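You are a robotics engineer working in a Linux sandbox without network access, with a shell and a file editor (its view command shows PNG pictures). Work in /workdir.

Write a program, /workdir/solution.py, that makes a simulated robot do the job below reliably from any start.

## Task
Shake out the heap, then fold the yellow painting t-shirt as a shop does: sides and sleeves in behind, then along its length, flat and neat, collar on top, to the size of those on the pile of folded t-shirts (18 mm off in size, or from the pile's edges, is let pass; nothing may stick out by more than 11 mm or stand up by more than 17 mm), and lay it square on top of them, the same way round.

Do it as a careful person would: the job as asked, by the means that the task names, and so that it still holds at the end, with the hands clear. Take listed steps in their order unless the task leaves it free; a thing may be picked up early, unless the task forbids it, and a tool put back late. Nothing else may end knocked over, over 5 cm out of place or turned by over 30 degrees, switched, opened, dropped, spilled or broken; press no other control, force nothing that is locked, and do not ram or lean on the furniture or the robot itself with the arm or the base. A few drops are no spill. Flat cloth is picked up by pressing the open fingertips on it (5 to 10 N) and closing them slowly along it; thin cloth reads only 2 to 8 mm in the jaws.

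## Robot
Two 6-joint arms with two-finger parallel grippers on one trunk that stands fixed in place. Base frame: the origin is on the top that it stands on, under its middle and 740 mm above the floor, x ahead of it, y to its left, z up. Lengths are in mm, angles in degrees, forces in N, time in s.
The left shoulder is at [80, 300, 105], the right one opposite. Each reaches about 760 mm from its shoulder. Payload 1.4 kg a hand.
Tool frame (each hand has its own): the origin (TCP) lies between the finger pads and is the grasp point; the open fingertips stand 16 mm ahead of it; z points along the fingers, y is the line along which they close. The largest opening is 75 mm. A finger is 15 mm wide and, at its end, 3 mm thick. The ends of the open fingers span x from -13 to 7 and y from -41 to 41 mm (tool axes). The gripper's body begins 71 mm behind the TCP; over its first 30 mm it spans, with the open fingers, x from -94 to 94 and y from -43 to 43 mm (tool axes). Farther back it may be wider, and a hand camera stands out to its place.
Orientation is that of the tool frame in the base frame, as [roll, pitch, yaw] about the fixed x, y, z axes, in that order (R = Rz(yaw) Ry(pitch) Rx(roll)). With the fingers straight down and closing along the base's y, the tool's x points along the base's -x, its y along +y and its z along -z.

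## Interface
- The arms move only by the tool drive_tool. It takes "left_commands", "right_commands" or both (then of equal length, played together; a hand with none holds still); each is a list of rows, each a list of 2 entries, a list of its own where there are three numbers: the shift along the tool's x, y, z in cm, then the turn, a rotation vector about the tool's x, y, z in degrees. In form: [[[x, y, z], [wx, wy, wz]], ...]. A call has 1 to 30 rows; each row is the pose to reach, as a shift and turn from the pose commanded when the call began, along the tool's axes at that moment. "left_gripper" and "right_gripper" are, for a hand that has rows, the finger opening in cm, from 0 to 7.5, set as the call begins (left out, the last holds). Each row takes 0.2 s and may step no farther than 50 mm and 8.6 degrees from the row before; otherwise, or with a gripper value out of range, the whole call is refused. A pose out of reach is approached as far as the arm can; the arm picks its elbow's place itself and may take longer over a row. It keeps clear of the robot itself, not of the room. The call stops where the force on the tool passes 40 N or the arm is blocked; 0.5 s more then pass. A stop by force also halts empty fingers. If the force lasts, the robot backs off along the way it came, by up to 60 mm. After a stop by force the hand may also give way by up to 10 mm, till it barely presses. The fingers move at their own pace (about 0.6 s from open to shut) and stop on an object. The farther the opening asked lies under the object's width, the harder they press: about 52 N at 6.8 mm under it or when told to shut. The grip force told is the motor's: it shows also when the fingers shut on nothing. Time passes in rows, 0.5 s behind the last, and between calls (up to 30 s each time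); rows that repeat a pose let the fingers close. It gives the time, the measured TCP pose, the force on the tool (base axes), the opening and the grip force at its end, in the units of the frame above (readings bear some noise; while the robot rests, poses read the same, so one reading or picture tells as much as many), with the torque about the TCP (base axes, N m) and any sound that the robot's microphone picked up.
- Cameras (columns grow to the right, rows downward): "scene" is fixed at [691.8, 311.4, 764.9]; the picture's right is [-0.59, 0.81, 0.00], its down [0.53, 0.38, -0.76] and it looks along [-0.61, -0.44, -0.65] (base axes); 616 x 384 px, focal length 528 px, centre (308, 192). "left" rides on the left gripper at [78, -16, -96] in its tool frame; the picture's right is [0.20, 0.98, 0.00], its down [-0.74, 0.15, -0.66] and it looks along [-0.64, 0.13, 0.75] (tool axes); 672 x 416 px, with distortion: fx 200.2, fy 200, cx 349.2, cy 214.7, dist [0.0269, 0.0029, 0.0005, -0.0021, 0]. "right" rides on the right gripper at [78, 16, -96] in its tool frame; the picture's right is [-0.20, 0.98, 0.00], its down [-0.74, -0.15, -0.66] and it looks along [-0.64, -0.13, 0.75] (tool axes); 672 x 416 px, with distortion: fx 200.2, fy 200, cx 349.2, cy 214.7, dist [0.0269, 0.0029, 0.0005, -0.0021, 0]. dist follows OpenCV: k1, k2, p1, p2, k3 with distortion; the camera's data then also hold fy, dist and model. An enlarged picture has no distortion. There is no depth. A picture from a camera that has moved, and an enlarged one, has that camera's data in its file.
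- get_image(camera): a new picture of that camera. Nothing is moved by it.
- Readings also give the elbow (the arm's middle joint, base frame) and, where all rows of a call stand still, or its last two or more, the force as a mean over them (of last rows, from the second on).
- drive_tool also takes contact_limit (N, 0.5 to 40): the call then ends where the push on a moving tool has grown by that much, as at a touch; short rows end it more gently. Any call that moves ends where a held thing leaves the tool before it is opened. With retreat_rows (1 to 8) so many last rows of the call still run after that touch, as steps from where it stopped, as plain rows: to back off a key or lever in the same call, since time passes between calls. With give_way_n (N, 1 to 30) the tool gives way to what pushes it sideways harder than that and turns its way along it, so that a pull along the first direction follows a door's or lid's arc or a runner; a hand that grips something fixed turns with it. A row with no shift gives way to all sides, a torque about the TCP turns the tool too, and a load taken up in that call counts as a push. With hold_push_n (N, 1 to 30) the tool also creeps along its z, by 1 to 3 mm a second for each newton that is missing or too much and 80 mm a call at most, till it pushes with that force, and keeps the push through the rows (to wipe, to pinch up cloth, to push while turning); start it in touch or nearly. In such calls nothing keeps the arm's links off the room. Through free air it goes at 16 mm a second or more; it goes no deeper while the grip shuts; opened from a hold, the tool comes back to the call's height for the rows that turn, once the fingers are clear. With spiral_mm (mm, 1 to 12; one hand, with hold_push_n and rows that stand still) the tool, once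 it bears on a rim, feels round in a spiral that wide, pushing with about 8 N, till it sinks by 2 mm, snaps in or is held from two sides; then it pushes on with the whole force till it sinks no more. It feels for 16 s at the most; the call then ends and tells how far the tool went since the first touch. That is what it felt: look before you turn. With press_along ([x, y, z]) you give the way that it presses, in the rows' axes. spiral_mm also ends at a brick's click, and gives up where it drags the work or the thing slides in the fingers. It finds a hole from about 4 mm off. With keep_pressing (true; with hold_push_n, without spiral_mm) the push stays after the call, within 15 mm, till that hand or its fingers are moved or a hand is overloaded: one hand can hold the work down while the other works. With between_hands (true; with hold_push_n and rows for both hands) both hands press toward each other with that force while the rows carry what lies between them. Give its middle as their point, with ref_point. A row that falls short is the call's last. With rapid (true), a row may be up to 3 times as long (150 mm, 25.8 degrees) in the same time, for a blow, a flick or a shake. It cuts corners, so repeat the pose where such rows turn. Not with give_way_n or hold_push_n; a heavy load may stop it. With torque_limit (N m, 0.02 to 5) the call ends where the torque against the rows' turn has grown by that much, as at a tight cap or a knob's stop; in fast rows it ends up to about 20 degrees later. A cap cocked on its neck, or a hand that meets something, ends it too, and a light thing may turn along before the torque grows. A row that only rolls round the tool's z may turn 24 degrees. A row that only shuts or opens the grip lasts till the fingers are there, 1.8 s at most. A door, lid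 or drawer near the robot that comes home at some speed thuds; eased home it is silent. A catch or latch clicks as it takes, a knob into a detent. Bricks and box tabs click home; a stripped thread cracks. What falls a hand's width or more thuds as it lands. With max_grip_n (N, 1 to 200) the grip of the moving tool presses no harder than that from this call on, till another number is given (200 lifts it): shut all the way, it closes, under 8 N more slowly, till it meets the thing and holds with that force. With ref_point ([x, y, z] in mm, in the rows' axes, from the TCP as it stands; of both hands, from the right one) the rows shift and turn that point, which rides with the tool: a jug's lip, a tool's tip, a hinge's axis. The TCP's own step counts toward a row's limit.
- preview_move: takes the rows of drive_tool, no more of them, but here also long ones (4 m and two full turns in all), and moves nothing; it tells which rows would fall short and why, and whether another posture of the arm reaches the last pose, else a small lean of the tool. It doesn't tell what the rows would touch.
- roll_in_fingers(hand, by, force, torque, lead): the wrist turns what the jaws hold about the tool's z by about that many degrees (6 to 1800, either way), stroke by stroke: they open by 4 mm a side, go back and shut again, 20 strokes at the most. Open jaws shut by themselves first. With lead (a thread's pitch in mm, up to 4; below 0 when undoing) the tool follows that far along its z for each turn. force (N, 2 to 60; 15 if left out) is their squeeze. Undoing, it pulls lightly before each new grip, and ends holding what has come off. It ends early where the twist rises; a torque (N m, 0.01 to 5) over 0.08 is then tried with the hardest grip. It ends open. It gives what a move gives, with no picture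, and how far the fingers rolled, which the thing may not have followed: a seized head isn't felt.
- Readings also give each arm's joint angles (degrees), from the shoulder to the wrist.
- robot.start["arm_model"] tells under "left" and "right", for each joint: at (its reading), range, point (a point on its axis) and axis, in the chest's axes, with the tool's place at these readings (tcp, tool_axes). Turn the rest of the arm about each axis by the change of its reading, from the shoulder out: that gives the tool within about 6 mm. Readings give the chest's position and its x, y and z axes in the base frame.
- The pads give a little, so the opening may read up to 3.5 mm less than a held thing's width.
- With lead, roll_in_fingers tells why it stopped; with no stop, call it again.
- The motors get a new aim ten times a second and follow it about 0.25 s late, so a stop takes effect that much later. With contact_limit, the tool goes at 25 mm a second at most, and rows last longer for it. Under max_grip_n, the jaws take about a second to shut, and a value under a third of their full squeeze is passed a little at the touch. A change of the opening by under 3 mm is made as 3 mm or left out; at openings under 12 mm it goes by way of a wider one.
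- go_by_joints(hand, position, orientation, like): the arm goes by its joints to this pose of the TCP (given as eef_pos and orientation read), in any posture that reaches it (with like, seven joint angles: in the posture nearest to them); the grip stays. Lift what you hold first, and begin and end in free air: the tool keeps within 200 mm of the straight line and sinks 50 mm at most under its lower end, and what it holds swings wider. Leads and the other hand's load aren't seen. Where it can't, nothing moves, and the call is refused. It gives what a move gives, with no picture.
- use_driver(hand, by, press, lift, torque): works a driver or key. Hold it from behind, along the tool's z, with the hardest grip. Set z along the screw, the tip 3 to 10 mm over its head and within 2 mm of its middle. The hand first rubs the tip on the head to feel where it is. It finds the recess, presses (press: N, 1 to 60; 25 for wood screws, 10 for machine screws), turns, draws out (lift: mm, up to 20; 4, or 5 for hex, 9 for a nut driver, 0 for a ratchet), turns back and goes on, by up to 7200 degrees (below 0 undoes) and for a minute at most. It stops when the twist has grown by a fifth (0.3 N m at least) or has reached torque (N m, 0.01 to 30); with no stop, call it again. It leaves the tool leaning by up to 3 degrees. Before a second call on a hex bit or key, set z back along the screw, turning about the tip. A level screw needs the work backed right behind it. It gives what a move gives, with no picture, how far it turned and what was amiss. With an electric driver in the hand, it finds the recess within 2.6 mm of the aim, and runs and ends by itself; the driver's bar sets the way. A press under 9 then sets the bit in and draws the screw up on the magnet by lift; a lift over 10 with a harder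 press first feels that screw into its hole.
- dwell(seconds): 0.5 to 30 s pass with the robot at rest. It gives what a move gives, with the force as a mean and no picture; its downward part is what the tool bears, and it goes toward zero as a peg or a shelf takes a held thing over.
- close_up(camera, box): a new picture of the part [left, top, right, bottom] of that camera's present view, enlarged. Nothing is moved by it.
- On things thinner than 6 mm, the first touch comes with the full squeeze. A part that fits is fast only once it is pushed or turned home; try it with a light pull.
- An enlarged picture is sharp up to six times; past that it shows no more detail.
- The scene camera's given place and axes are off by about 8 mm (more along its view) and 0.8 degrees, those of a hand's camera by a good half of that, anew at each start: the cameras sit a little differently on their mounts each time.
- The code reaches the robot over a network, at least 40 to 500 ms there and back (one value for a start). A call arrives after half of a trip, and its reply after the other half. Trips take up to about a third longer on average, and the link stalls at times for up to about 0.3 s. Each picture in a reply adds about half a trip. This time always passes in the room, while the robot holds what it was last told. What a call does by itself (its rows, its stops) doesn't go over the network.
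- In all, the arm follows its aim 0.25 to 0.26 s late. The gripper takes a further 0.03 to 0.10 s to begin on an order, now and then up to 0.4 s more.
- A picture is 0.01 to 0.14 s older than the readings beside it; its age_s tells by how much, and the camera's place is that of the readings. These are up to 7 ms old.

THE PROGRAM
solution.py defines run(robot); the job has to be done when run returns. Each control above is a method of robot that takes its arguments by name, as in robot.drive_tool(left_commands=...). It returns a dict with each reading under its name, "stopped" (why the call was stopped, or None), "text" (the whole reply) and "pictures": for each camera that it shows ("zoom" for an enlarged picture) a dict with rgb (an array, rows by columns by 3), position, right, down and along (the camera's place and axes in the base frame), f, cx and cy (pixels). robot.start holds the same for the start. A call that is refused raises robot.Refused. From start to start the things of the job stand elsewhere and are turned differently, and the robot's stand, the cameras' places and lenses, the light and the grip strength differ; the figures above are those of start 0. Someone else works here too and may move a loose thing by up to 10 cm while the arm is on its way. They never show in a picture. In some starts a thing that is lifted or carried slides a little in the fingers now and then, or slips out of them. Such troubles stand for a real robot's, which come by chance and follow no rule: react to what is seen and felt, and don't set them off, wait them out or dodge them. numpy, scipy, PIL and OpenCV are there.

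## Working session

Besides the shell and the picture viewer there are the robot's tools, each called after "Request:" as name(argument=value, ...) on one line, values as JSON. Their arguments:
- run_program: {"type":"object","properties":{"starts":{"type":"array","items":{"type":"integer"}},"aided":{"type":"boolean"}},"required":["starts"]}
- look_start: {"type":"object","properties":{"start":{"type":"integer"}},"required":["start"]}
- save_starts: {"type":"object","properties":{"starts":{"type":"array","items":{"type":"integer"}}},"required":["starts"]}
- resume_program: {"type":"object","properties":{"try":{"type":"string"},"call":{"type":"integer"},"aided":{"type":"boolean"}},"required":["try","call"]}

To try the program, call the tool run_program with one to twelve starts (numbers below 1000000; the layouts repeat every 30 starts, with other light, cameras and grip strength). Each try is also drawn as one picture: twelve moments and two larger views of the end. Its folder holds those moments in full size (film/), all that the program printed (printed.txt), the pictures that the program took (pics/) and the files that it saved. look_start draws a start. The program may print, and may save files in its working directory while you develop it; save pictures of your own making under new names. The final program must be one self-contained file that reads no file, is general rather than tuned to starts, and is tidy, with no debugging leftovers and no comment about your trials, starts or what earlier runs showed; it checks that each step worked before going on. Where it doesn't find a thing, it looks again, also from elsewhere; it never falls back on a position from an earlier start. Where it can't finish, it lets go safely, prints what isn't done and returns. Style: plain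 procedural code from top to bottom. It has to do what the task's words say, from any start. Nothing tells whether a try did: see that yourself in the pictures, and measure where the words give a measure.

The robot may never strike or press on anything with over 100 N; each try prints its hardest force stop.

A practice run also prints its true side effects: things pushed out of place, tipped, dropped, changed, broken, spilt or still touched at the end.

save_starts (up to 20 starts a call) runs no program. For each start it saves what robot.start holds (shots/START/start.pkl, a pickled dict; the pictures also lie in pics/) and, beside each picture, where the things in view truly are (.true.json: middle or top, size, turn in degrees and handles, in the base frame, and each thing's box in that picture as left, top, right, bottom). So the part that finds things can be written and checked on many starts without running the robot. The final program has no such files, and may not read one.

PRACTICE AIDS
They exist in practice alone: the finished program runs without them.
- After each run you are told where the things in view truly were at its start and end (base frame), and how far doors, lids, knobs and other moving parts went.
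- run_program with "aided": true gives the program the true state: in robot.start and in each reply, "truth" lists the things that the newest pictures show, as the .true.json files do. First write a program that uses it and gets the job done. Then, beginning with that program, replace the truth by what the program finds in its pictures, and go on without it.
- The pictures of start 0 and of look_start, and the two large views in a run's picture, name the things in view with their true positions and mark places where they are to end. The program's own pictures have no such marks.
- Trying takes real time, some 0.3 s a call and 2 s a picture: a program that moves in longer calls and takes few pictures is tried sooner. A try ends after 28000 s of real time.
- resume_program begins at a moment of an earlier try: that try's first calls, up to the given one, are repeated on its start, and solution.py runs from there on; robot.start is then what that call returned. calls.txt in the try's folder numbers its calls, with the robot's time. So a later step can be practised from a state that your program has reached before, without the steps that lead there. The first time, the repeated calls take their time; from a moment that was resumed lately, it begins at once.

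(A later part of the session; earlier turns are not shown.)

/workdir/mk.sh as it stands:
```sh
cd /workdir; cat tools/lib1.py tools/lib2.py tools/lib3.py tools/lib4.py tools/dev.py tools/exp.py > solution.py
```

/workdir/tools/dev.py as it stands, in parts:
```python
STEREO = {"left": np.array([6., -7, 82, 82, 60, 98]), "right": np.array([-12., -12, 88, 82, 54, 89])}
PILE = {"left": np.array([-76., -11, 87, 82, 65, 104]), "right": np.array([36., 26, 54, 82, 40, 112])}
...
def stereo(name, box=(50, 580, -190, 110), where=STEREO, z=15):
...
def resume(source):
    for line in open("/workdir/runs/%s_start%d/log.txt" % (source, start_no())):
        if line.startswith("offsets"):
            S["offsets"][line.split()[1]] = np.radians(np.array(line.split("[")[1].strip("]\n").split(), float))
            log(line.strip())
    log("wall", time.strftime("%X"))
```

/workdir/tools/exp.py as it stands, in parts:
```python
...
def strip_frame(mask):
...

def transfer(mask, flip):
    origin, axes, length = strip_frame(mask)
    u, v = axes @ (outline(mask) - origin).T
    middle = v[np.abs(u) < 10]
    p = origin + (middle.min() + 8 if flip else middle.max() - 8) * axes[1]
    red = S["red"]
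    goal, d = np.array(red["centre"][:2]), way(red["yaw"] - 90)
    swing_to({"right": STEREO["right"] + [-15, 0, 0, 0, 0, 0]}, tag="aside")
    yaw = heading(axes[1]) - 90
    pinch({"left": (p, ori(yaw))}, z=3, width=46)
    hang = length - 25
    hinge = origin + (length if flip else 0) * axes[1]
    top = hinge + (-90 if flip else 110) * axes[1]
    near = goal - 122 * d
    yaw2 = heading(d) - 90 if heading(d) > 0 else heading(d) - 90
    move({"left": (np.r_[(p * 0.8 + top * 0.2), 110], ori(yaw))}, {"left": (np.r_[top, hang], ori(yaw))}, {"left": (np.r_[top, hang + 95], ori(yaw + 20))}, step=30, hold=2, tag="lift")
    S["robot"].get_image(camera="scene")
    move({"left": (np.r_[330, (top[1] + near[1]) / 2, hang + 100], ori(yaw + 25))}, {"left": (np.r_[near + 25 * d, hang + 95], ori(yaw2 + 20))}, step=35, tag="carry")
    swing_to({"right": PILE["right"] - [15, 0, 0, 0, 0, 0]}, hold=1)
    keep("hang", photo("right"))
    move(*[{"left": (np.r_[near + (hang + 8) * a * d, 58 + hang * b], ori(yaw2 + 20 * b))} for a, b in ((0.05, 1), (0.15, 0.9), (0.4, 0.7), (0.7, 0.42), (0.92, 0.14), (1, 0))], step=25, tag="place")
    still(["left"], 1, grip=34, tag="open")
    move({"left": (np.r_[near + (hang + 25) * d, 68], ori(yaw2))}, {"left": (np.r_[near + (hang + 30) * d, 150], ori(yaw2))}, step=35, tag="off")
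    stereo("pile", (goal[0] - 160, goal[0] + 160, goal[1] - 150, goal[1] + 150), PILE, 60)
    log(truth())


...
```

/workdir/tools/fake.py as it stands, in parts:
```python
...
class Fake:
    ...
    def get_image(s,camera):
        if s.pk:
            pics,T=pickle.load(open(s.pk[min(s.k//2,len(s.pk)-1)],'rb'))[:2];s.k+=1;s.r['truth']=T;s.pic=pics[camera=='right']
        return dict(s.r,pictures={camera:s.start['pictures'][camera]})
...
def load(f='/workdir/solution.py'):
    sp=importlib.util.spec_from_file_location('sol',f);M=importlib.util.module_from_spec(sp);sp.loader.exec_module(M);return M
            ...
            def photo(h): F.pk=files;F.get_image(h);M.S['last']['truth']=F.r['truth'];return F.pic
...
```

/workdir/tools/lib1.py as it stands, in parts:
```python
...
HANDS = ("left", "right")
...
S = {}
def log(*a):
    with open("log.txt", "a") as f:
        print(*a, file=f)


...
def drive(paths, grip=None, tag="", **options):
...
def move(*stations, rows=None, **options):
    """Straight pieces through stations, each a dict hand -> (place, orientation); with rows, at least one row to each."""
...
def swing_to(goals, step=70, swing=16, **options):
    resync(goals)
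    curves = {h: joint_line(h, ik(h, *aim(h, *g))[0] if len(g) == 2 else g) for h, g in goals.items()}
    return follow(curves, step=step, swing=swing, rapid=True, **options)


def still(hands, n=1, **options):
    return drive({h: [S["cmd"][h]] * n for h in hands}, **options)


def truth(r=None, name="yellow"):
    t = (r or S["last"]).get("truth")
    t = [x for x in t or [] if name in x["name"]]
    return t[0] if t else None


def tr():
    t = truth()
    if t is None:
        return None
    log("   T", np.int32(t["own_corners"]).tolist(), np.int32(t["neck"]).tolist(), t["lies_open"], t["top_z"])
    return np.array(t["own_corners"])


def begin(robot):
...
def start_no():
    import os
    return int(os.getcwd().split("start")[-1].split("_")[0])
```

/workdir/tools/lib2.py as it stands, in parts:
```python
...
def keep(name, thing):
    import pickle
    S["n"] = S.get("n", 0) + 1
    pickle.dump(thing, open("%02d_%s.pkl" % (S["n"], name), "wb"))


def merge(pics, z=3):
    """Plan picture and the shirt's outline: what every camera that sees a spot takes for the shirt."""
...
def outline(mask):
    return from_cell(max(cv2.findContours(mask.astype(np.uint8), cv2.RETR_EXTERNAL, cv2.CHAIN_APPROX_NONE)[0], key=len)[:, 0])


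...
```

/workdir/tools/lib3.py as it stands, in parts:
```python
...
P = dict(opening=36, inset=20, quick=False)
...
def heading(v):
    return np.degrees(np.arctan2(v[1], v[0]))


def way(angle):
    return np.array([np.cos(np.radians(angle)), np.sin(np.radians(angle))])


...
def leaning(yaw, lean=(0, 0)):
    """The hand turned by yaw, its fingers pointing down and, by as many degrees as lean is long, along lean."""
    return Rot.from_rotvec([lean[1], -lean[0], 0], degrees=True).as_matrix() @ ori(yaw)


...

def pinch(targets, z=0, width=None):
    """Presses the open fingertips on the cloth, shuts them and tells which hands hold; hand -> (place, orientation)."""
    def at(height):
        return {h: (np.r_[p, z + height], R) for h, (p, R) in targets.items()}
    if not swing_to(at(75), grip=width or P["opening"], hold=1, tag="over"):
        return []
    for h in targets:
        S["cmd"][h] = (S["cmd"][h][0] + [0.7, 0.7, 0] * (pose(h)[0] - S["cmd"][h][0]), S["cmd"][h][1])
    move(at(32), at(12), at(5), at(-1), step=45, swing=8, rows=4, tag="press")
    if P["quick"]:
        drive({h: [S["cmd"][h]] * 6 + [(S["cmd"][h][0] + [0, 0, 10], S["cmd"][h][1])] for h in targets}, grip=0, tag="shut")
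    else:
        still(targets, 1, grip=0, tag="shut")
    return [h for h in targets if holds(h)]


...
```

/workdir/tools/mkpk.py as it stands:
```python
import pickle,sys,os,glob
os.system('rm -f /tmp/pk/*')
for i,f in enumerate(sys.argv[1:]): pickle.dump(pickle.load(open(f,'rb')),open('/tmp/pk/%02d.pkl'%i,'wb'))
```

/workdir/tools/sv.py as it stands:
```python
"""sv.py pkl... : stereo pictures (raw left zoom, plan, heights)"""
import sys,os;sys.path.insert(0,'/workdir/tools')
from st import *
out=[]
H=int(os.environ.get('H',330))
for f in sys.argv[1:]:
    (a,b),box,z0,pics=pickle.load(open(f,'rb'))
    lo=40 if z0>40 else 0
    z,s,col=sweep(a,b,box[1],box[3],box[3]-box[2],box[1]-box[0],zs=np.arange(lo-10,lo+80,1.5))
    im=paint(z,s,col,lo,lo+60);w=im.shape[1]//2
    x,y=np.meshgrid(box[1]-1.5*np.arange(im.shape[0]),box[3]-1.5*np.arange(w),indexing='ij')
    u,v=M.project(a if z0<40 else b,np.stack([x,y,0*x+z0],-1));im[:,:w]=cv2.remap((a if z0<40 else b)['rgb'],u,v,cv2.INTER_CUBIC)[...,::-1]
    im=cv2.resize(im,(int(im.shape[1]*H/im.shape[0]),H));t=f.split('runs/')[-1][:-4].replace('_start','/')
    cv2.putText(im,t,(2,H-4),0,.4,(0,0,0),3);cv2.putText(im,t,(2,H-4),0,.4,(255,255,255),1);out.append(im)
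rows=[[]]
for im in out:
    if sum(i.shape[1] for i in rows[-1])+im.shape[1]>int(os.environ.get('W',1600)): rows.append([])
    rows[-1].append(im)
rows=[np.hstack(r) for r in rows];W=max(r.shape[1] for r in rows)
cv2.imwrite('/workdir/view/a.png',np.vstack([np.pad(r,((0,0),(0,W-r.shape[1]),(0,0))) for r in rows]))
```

```bash
cd /workdir; d=$(ls -d runs/* | tail -1); cat $d/log.txt | grep -vE "^(aside|stereo|overview|off|open) " | cut -c1-170 | tail -32; python tools/sv.py $d/*st_*.pkl
```

```text
flip left 152 49
over t=117.5/99 | l [187 101  93] e[ 0 -1 -2]/1 tilt2 F[-1  0  1] o34.6 g0 c320 
press t=118.9/103 | l [186  99  19] e[ 1  1 -4]/1 tilt2 F[ 0  1 11] o34.4 g0 c322 
shut t=120.1/108 | l [187  95  19] e[ 1  5 -4]/1 tilt2 F[ 1 -1 11] o2.5 g53 c320 
arc t=122.2/117 | l [186   4  32] e[ 0  0 -1]/1 tilt22 F[0 6 0] o2.5 g53 c185 
flip right 125 19
over t=129.6/129 | r [ 156 -178   94] e[ 1  1 -3]/1 tilt2 F[0 1 0] o33.7 g0 c398 
press t=131.0/133 | r [ 156 -176   19] e[ 1 -1 -4]/1 tilt2 F[ 0 -2  8] o33.5 g0 c398 
shut t=132.0/139 | r [ 155 -175   20] e[ 2 -2 -4]/1 tilt2 F[0 0 4] o2.0 g53 c398 
arc t=133.4/149 | r [ 156 -134   34] e[ 1 -1 -3]/1 tilt24 F[ 0 -3  0] o2.0 g53 c277 
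STEREO 3 sides
   T [[155, 8, 22], [134, -140, 19], [489, -31, 23], [499, -92, 16]] [574, -73, -38] 0.57 30.0
strip 347 -64 0 len 434 [(102, -110), (106, -112), (110, -114), (116, -118), (118, -116), (116, -110), (112, -108), (108, -106), (104, -104), (102, -102), (94, -104)]
over t=140.9/170 | l [319  15  93] e[ 1  1 -2]/1 tilt1 F[ 3 -2  1] o24.1 g0 | r [ 320 -144   92] e[ 0 -1 -1]/1 tilt2 F[-2 -2 -2] o23.6 g0 c58 
press t=142.3/174 | l [319  15  22] e[ 1  1 -3]/1 tilt1 F[0 0 2] o24.1 g0 | r [ 319 -143   21] e[ 1 -1 -2]/1 tilt2 F[ 0 -1  1] o23.6 g0 c57 
slide t=143.6/182 | l [294  33  21] e[-59  47  -2]/2 tilt2 F[ 6 -4  5] o24.1 g0 | r [ 301 -130   20] e[-66  50  -1]/1 tilt3 F[3 1 3] o23.6 g1 c64 
      right hand out of reach, approached as far as the arm can: row 2 (row 2: the arm would meet the other arm; short by 11.0 mm and 0.0 degrees)
      right hand out of reach, approached as far as the arm can: row 1 (row 1: the arm would meet the other arm; short by 14.0 mm and 0.0 degrees)
STEREO 4 slid
   T [[117, 30, 21], [101, -119, 19], [443, 0, 22], [455, -61, 13]] [559, -36, 2] 0.59 27.0
strip 326 -34 1 len 459 [(97, -119), (102, -120), (110, -120), (119, -119), (123, -121), (116, -116), (112, -110), (107, -109), (103, -105), (101, -102), (96, -98)]
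over t=150.7/205 | l [517  57  91] e[ 2 -2  0]/1 tilt28 F[-4  0 -3] o34.6 g0 | r [ 533 -121   94] e[-1  2 -3]/1 tilt25 F[-5  0 -1] o33.7 g0 c78 
press t=152.1/212 | l [520  56  20] e[ 0 -1 -5]/0 tilt26 F[ 5 -2 10] o34.6 g0 | r [ 531 -119   21] e[ 1  0 -5]/1 tilt26 F[ 4  2 10] o33.7 g0 c72 
shut t=153.1/221 | l [517  54  20] e[ 3  1 -5]/1 tilt27 F[2 0 8] o1.8 g53 | r [ 530 -117   20] e[ 2 -2 -5]/1 tilt26 F[-2 -2  6] o3.4 g53 c71 
raise t=155.7/245 | l [574  55 230] e[1 2 3]/1 tilt44 F[ 7 -3  3] o1.8 g53 | r [ 577 -120  234] e[2 1 1]/1 tilt40 F[4 0 2] o3.2 g53 c72 
   T [[302, 30, 22], [284, -118, 19], [543, -11, 124], [580, -58, 141]] [618, -51, 209] 0.43 232.0
hem 285.0 held 417.2843922878397
over t=159.5/279 | l [280  52  42] e[ 0  0 -1]/1 tilt37 F[ 0 -1  2] o1.8 g53 | r [ 281 -119   43] e[ 1 -2 -2]/0 tilt41 F[2 1 2] o3.2 g53 c66 
STEREO 6 length
   T [[297, 32, 15], [274, -112, 12], [363, -41, 5], [361, -20, 5]] [266, -46, 5] 0.3 39.0
strip 372 -40 0 len 228 [(98, -118), (108, -116), (112, -116), (118, -116), (118, -116), (116, -108)]
wall 11:20:11
```

View /workdir/view/a.png

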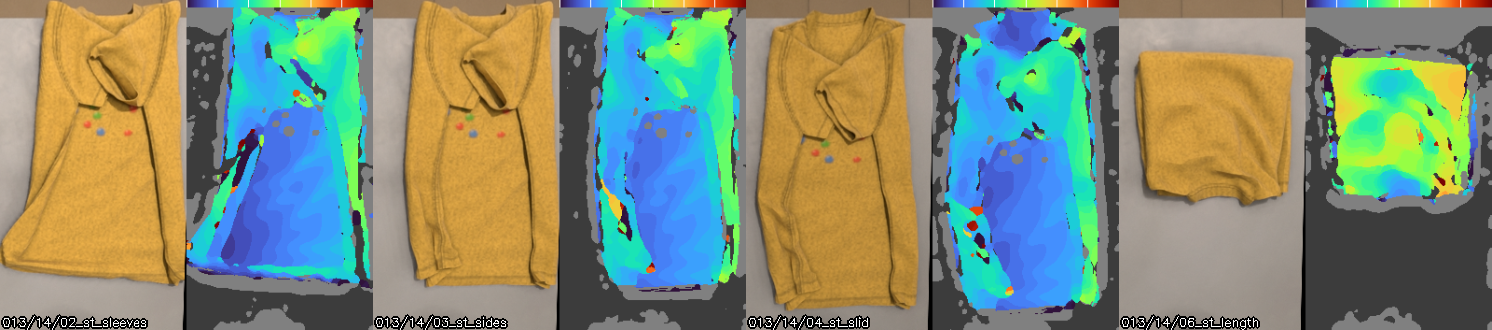

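```bash
cd /workdir; tail -3 runs/013_start14/calls.txt; cp tools/exp.py tools/exp013.py; python - <<'E'
s=open('tools/exp.py').read()
a=s.index("def transfer")
s=s[:a]+'''def packet_frame(mask):
    origin, axes, length = strip_frame(mask)
    u, v = axes @ (outline(mask) - origin).T
    middle = np.abs(v - length / 2) < 30
    return origin + length / 2 * axes[1], axes, length, u[middle].max(), u[middle].min()


def pile_pictures(name):
    goal = S["red"]["centre"]
    stereo(name, (goal[0] - 160, goal[0] + 160, goal[1] - 150, goal[1] + 150), PILE, 65)
    log(truth())


def drag_on(mask):
    centre, axes, length, left, right = packet_frame(mask)
    red = S["red"]
    goal, angle = np.array(red["centre"][:2]), red["yaw"] - 90
    start = heading(axes[1])
    out = left - 17

    def at(c, a, z, lean=15):
        return {"left": (np.r_[c + out * way(a + 90), z], leaning(a, -lean * way(a + 90)))}
    swing_to({"right": STEREO["right"] + [-15, 0, 0, 0, 0, 0]}, tag="aside")
    pinch({"left": (centre + out * axes[0], at(centre, start, 0)["left"][1])}, z=5, width=50)
    side = way(angle + 90)
    move(at(centre + 5 * axes[0], start, 45), at(goal - 300 * side, angle, 85), at(goal - 170 * side, angle, 105), step=25, tag="drag")
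    swing_to({"right": PILE["right"] - [20, 0, 0, 0, 0, 0]}, hold=1)
    keep("hang", photo("right"))
    tr()
    move(at(goal - 60 * side, angle, 95), at(goal - 15 * side, angle, 75), at(goal, angle, 55), step=22, hold=1, tag="drag")
    still(["left"], 1, grip=44, tag="open")
    move(at(goal + 6 * side, angle, 90), at(goal + 10 * side, angle, 150), step=30, tag="off")


def run(robot):
    begin(robot)
    resume("010")
    v = start_no()
    import json
    S["red"] = [t for c in ("scene", "left") for t in json.load(open("/workdir/shots/%d/pics/000_%s.true.json" % (v, c)))["things"] if "red" in t["name"]][0]
    rgb, mask = merge([photo(h) for h in HANDS], 15)
    drag_on(mask)
    pile_pictures("pile")
    log("wall", time.strftime("%X"))
'''
open('tools/exp.py','w').write(s)
E
sh mk.sh; python tools/mkpk.py runs/010_start19/10_length.pkl; PK=/tmp/pk python tools/fake.py 14 2>&1 | tail; cut -c1-200 /tmp/f_start14/log.txt | grep -vE "^(open|shut|press|   T)" | tail -10
```

```text
119 169.8 s close_up
120 169.9 s get_image
121 170.0 s close_up
14 clock 21.200000000000003
aside t=2.4/0 | l [398 298 133] e[0 0 0]/0 tilt0 F[ 0 -1  0] o75.1 g0 | r [ 349 -297  311] e[0 0 0]/0 tilt41 F[ 0 -1  0] o75.1 g0 c486 
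over t=4.4/0 | l [293  24  95] e[0 0 0]/0 tilt15 F[ 0 -1  0] o50.0 g0 c278 
drag t=10.6/0 | l [341 322 120] e[0 0 0]/0 tilt16 F[ 0 -1  0] o4.0 g0 c513 
 t=12.6/0 | r [430 -34 307] e[0 0 0]/0 tilt52 F[ 0 -1  0] o75.1 g0 c332 
drag t=15.4/0 | l [332 492  70] e[0 0 0]/0 tilt16 F[ 0 -1  0] o4.0 g0 c422 
off t=18.0/0 | l [328 499 165] e[0 0 0]/0 tilt15 F[ 0 -1  0] o44.0 g0 c423 
stereo t=21.2/0 | l [233 545 294] e[0 0 0]/0 tilt33 F[ 0 -1  0] o75.0 g0 | r [316  76 307] e[0 0 0]/0 tilt52 F[ 0 -1  0] o75.0 g0 c263 
STEREO 2 pile
{'name': 'yellow painting t-shirt', 'centre': [326.0, -59.0, 15.0], 'corners': [[425.0, -164.0, 9.0], [407.0, 61.0, 17.0], [158.0, 17.0, 6.0], [163.0, -160.0, 6.0]], 'top_z': 78.0, 'own_corners': [[18
wall 11:22:10
```

Request:
resume_program(try="013_start14", call=121, aided=true)

```text
start 14: the program ran to its end; ended at 195 s after 17 calls; force stops 0; side effects: none; picture: runs/014_start14/film.png
truly, at the start (base frame, mm): yellow painting t-shirt middle [245.0, 61.0, 35.0], its own corners (two of the hem, then the upper outer ends) [[250.0, 142.0, 2.0], [268.0, 66.0, 1.0], [147.0, 44.0, 1.0], [318.0, 122.0, 3.0]], the middle of its top edge [192.0, -30.0, 2.0], 17% lying open; folded red t-shirt middle [336.0, 415.0, 31.0], turned 93.0 degrees; folded blue t-shirt middle [325.0, 409.0, 10.0], turned 91.0 degrees
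truly, at the end (base frame, mm): yellow painting t-shirt middle [345.0, 422.0, 52.0], its own corners (two of the hem, then the upper outer ends) [[260.0, 495.0, 61.0], [254.0, 266.0, 21.0], [330.0, 408.0, 46.0], [322.0, 430.0, 46.0]], the middle of its top edge [221.0, 420.0, 43.0], 32% lying open; folded red t-shirt middle [336.0, 420.0, 31.0], turned 93.0 degrees; folded blue t-shirt middle [325.0, 410.0, 10.0], turned 91.0 degrees
```

```bash
cd /workdir; cat > tools/last.sh <<'E'
cd /workdir; d=$(ls -d runs/* | tail -1); cat $d/log.txt | grep -vE "^(aside|stereo|overview|off|offsets|open) " | cut -c1-${1:-200} | tail -${2:-32}; python tools/sv.py $d/*st_*.pkl
python - $d <<'F'
import sys,glob,pickle,cv2,numpy as np
a=cv2.imread('view/a.png');ims=[]
for f in sorted(glob.glob(sys.argv[1]+'/*hang*.pkl')): ims.append(pickle.load(open(f,'rb'))['rgb'][:330,60:620,::-1])
for f in sorted(glob.glob(sys.argv[1]+'/*st_pile*.pkl'))[-1:]: ims+=[cv2.resize(z['rgb'][...,::-1],(int(330*z['rgb'].shape[1]/z['rgb'].shape[0]),330)) for z in pickle.load(open(f,'rb'))[0]]
if ims:
    b=np.hstack(ims);W=max(a.shape[1],b.shape[1]);cv2.imwrite('view/a.png',np.vstack([np.pad(r,((0,0),(0,W-r.shape[1]),(0,0))) for r in (a,b)]))
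F
E
sh tools/last.sh 300
```

```text
wall 11:28:18
strip 372 -40 0 len 228 [(98, -118), (108, -116), (114, -118), (118, -118), (120, -116), (118, -110)]
over t=173.6/7 | l [371  64  97] e[ 1  1 -2]/0 tilt16 F[-3  1 -1] o50.0 g0 c324 
press t=175.0/17 | l [372  66  24] e[ 0  0 -4]/0 tilt16 F[ 4 -2  6] o49.9 g0 c349 
shut t=180.6/94 | l [372  63  24] e[ 0  2 -4]/1 tilt17 F[-2  2  4] o6.8 g27 c350 
drag t=184.0/136 | l [339 350 122] e[ 1  0 -1]/0 tilt16 F[-2 -1 -2] o6.7 g26 c517 
 t=185.8/154 | r [431 -34 308] e[-2  0 -1]/0 tilt52 F[-4  0 -3] o75.1 g0 c360 
   T [[270, 343, 88], [253, 210, 11], [335, 288, 16], [327, 301, 34]] [237, 291, 31] 0.25 139.0
drag t=188.6/192 | l [329 516  73] e[ 2  4 -2]/1 tilt17 F[-2 -4  0] o6.8 g27 c433 
STEREO 2 pile
   T [[260, 495, 61], [254, 266, 21], [330, 408, 46], [322, 430, 46]] [221, 420, 43] 0.32 80.0
{'name': 'yellow painting t-shirt', 'centre': [345.0, 422.0, 52.0], 'corners': [[454.0, 303.0, 50.0], [436.0, 545.0, 53.0], [242.0, 534.0, 55.0], [254.0, 266.0, 21.0]], 'top_z': 80.0, 'own_corners': [[260.0, 495.0, 61.0], [254.0, 266.0, 21.0], [330.0, 408.0, 46.0], [322.0, 430.0, 46.0]], 'lies_open'
wall 11:32:02
```

View /workdir/view/a.png

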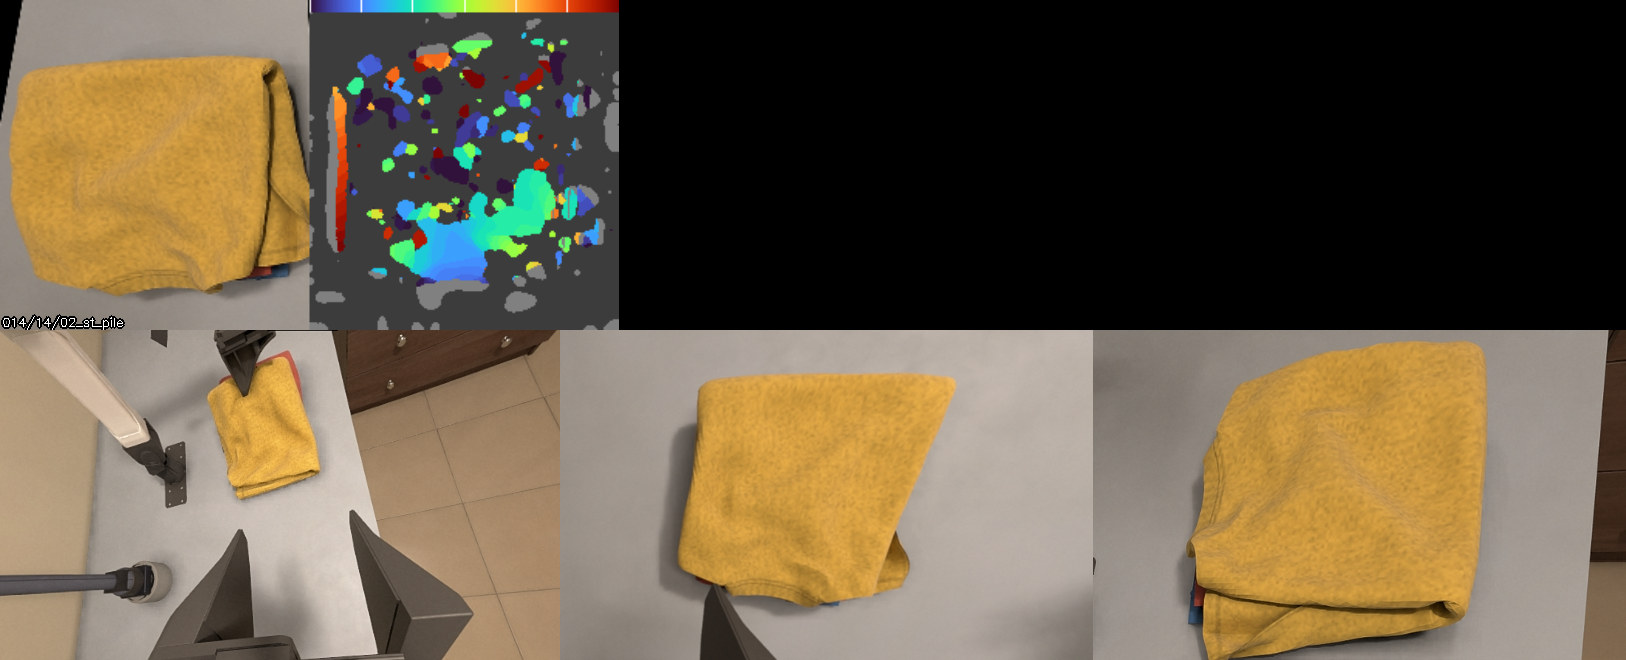

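```bash
cd /workdir; python - <<'E'
s=open('tools/lib3.py').read()
s=s.replace("def pinch(targets, z=0, width=None):","def pinch(targets, z=0, width=None, draw=None):")
s=s.replace('''    if P["quick"]:''','''    if draw:
        drive({h: [(S["cmd"][h][0] + np.r_[draw[h], 0] * k / 3, S["cmd"][h][1]) for k in (1, 2, 3)] for h in targets}, grip=0, tag="shut")
    elif P["quick"]:''')
open('tools/lib3.py','w').write(s)
s=open('tools/exp.py').read()
a=s.index("def run")
s=s[:a]+'''def carry_on(mask):
    centre, axes, length, left, right = packet_frame(mask)
    red = S["red"]
    goal, angle = np.array(red["centre"][:2]), red["yaw"] - 90
    start = heading(axes[1])
    centre = centre + (left + right) / 2 * axes[0]
    half = (left - right) / 2 - 15

    def at(c, a, z, wide, lean=15):
        return {h: (np.r_[c + s * wide * way(a + 90), z], leaning(a, -s * (lean if s < 0 else 15) * way(a + 90))) for h, s in zip(HANDS, (1, -1))}
    pinch({h: (p[:2], R) for h, (p, R) in at(centre, start, 0, half).items()}, z=5, width=50, draw={"left": -15 * axes[0], "right": 15 * axes[0]})
    half -= 17
    side = way(angle + 90)
    move(at(centre, start, 60, half, 20), at(centre, start, 135, half, 30), step=25, hold=1, tag="lift")
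    keep("hang", S["robot"].get_image(camera="scene")["pictures"]["scene"])
    keep("hang", photo("left"))
    tr()
    move(at(goal - 150 * side, angle, 135, half, 45), at(goal, angle, 130, half, 55), at(goal, angle, 60, half, 55), step=25, hold=1, tag="carry")
    still(HANDS, 1, grip={"left": 44, "right": 30}, tag="open")
    move(at(goal, angle, 75, half + 30, 55), at(goal, angle, 150, half + 50, 55), step=30, tag="off")


'''+s[a:].replace("drag_on(mask)","carry_on(mask)")
open('tools/exp.py','w').write(s)
E
sh mk.sh; PK=/tmp/pk python tools/fake.py 14 8 22 11 2>&1 | tail; for n in 14 8 22 11; do cut -c1-200 /tmp/f_start$n/log.txt | grep -E "^(carry|lift|stereo)"; done
```

```text
  File "/workdir/tools/fake.py", line 43, in <module>
    M.run(F);print(n,'clock',F.r['clock'])
    ~~~~~^^^
  File "/workdir/solution.py", line 936, in run
    resume("010")
    ~~~~~~^^^^^^^
  File "/workdir/solution.py", line 773, in resume
    for line in open("/workdir/runs/%s_start%d/log.txt" % (source, start_no())):
                ~~~~^^^^^^^^^^^^^^^^^^^^^^^^^^^^^^^^^^^^^^^^^^^^^^^^^^^^^^^^^^^
FileNotFoundError: [Errno 2] No such file or directory: '/workdir/runs/010_start8/log.txt'
lift t=7.2/0 | l [293   9 150] e[0 0 0]/0 tilt15 F[ 0 -1  0] o4.0 g0 | r [ 301 -133  149] e[0 0 0]/0 tilt29 F[ 0 -1  0] o4.0 g0 c99 
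carry t=12.6/0 | l [332 484  75] e[0 0 0]/0 tilt16 F[ 0 -1  0] o4.0 g0 | r [340 336  68] e[0 0 0]/0 tilt63 F[ 0 -1  0] o4.0 g0 c102 
stereo t=18.4/0 | l [233 545 294] e[0 0 0]/0 tilt33 F[ 0 -1  0] o75.0 g0 | r [316  76 307] e[0 0 0]/0 tilt52 F[ 0 -1  0] o75.0 g0 c263 
lift t=39.6/0 | l [383  27  76] e[0 0 0]/0 tilt1 F[0 0 0] o4.0 g0 | r [ 321 -276   76] e[0 0 0]/0 tilt1 F[-1  0  1] o4.0 g0 c213 
lift t=63.0/1 | l [235 167  76] e[0 0 0]/0 tilt3 F[0 0 0] o4.0 g0 | r [ 494 -191   76] e[0 0 0]/0 tilt4 F[-1  0  1] o4.0 g0 c278 
lift t=86.6/1 | l [180 114  76] e[0 0 0]/0 tilt3 F[0 0 0] o4.0 g0 | r [ 194 -180   76] e[0 0 0]/0 tilt1 F[-1  0  1] o4.0 g0 c123 
carry t=209.6/2 | l [193 267 452] e[0 8 0]/0 tilt139 F[0 0 0] o4.0 g0 c486 
carry t=215.2/2 | l [137 332 450] e[0 8 0]/0 tilt29 F[0 0 0] o4.0 g0 c509 cut: /tmp/f_start8/log.txt: No such file or directory
cut: /tmp/f_start22/log.txt: No such file or directory
```

Request:
resume_program(try="013_start14", call=121, aided=true)

```text
start 14: the program ran to its end; ended at 189 s after 16 calls; force stops 0; side effects: none; picture: runs/015_start14/film.png
truly, at the start (base frame, mm): yellow painting t-shirt middle [245.0, 61.0, 35.0], its own corners (two of the hem, then the upper outer ends) [[250.0, 142.0, 2.0], [268.0, 66.0, 1.0], [147.0, 44.0, 1.0], [318.0, 122.0, 3.0]], the middle of its top edge [192.0, -30.0, 2.0], 17% lying open; folded red t-shirt middle [336.0, 415.0, 31.0], turned 93.0 degrees; folded blue t-shirt middle [325.0, 409.0, 10.0], turned 91.0 degrees
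truly, at the end (base frame, mm): yellow painting t-shirt middle [348.0, 423.0, 55.0], its own corners (two of the hem, then the upper outer ends) [[259.0, 490.0, 57.0], [265.0, 310.0, 49.0], [337.0, 417.0, 50.0], [328.0, 437.0, 49.0]], the middle of its top edge [233.0, 406.0, 43.0], 29% lying open; folded red t-shirt middle [336.0, 415.0, 31.0], turned 93.0 degrees; folded blue t-shirt middle [325.0, 409.0, 10.0], turned 91.0 degrees
```

```bash
cd /workdir; sh tools/last.sh 250
```

```text
wall 11:34:02
strip 372 -40 0 len 228 [(98, -116), (108, -116), (114, -116), (118, -116), (120, -116), (118, -110)]
over t=172.7/5 | l [371  65  97] e[ 1  2 -2]/0 tilt16 F[-4  2 -1] o50.0 g0 | r [ 372 -143   97] e[ 0 -2 -1]/0 tilt14 F[ 0 -1  0] o50.0 g0 c161 
press t=174.1/13 | l [371  68  23] e[ 1 -1 -4]/1 tilt16 F[-1  1  5] o49.9 g0 | r [ 372 -144   22] e[ 0 -2 -2]/0 tilt14 F[-2 -1  1] o50.0 g0 c163 
shut t=175.8/37 | l [371  52  25] e[ 1  1 -5]/1 tilt16 F[-1  2  4] o7.9 g11 | r [ 371 -130   22] e[ 1 -1 -3]/1 tilt15 F[-1 -1  3] o5.0 g53 c135 
lift t=177.8/58 | l [372  50 153] e[ 0  0 -2]/1 tilt16 F[-2  2 -2] o7.6 g9 | r [ 372 -133  149] e[0 1 0]/1 tilt28 F[-4  0 -3] o5.0 g53 c139 
   T [[302, 40, 121], [284, -120, 93], [363, -36, 85], [361, -15, 86]] [266, -28, 83] 0.26 169.0
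carry t=183.1/119 | l [330 504  77] e[ 1  0 -1]/0 tilt16 F[-2 -2  0] o7.6 g10 | r [341 318  74] e[ 0 -1 -6]/0 tilt58 F[-6 -8  0] o4.9 g53 c110 
STEREO 3 pile
   T [[259, 490, 57], [265, 310, 49], [337, 417, 50], [328, 437, 49]] [233, 406, 43] 0.29 85.0
{'name': 'yellow painting t-shirt', 'centre': [348.0, 423.0, 55.0], 'corners': [[446.0, 305.0, 52.0], [434.0, 548.0, 59.0], [239.0, 524.0, 64.0], [283.0, 286.0, 38.0]], 'top_z': 85.0, 'own_corners': [[259.0, 490.0, 57.0], [265.0, 310.0, 49.0], [337.0
wall 11:36:35
```

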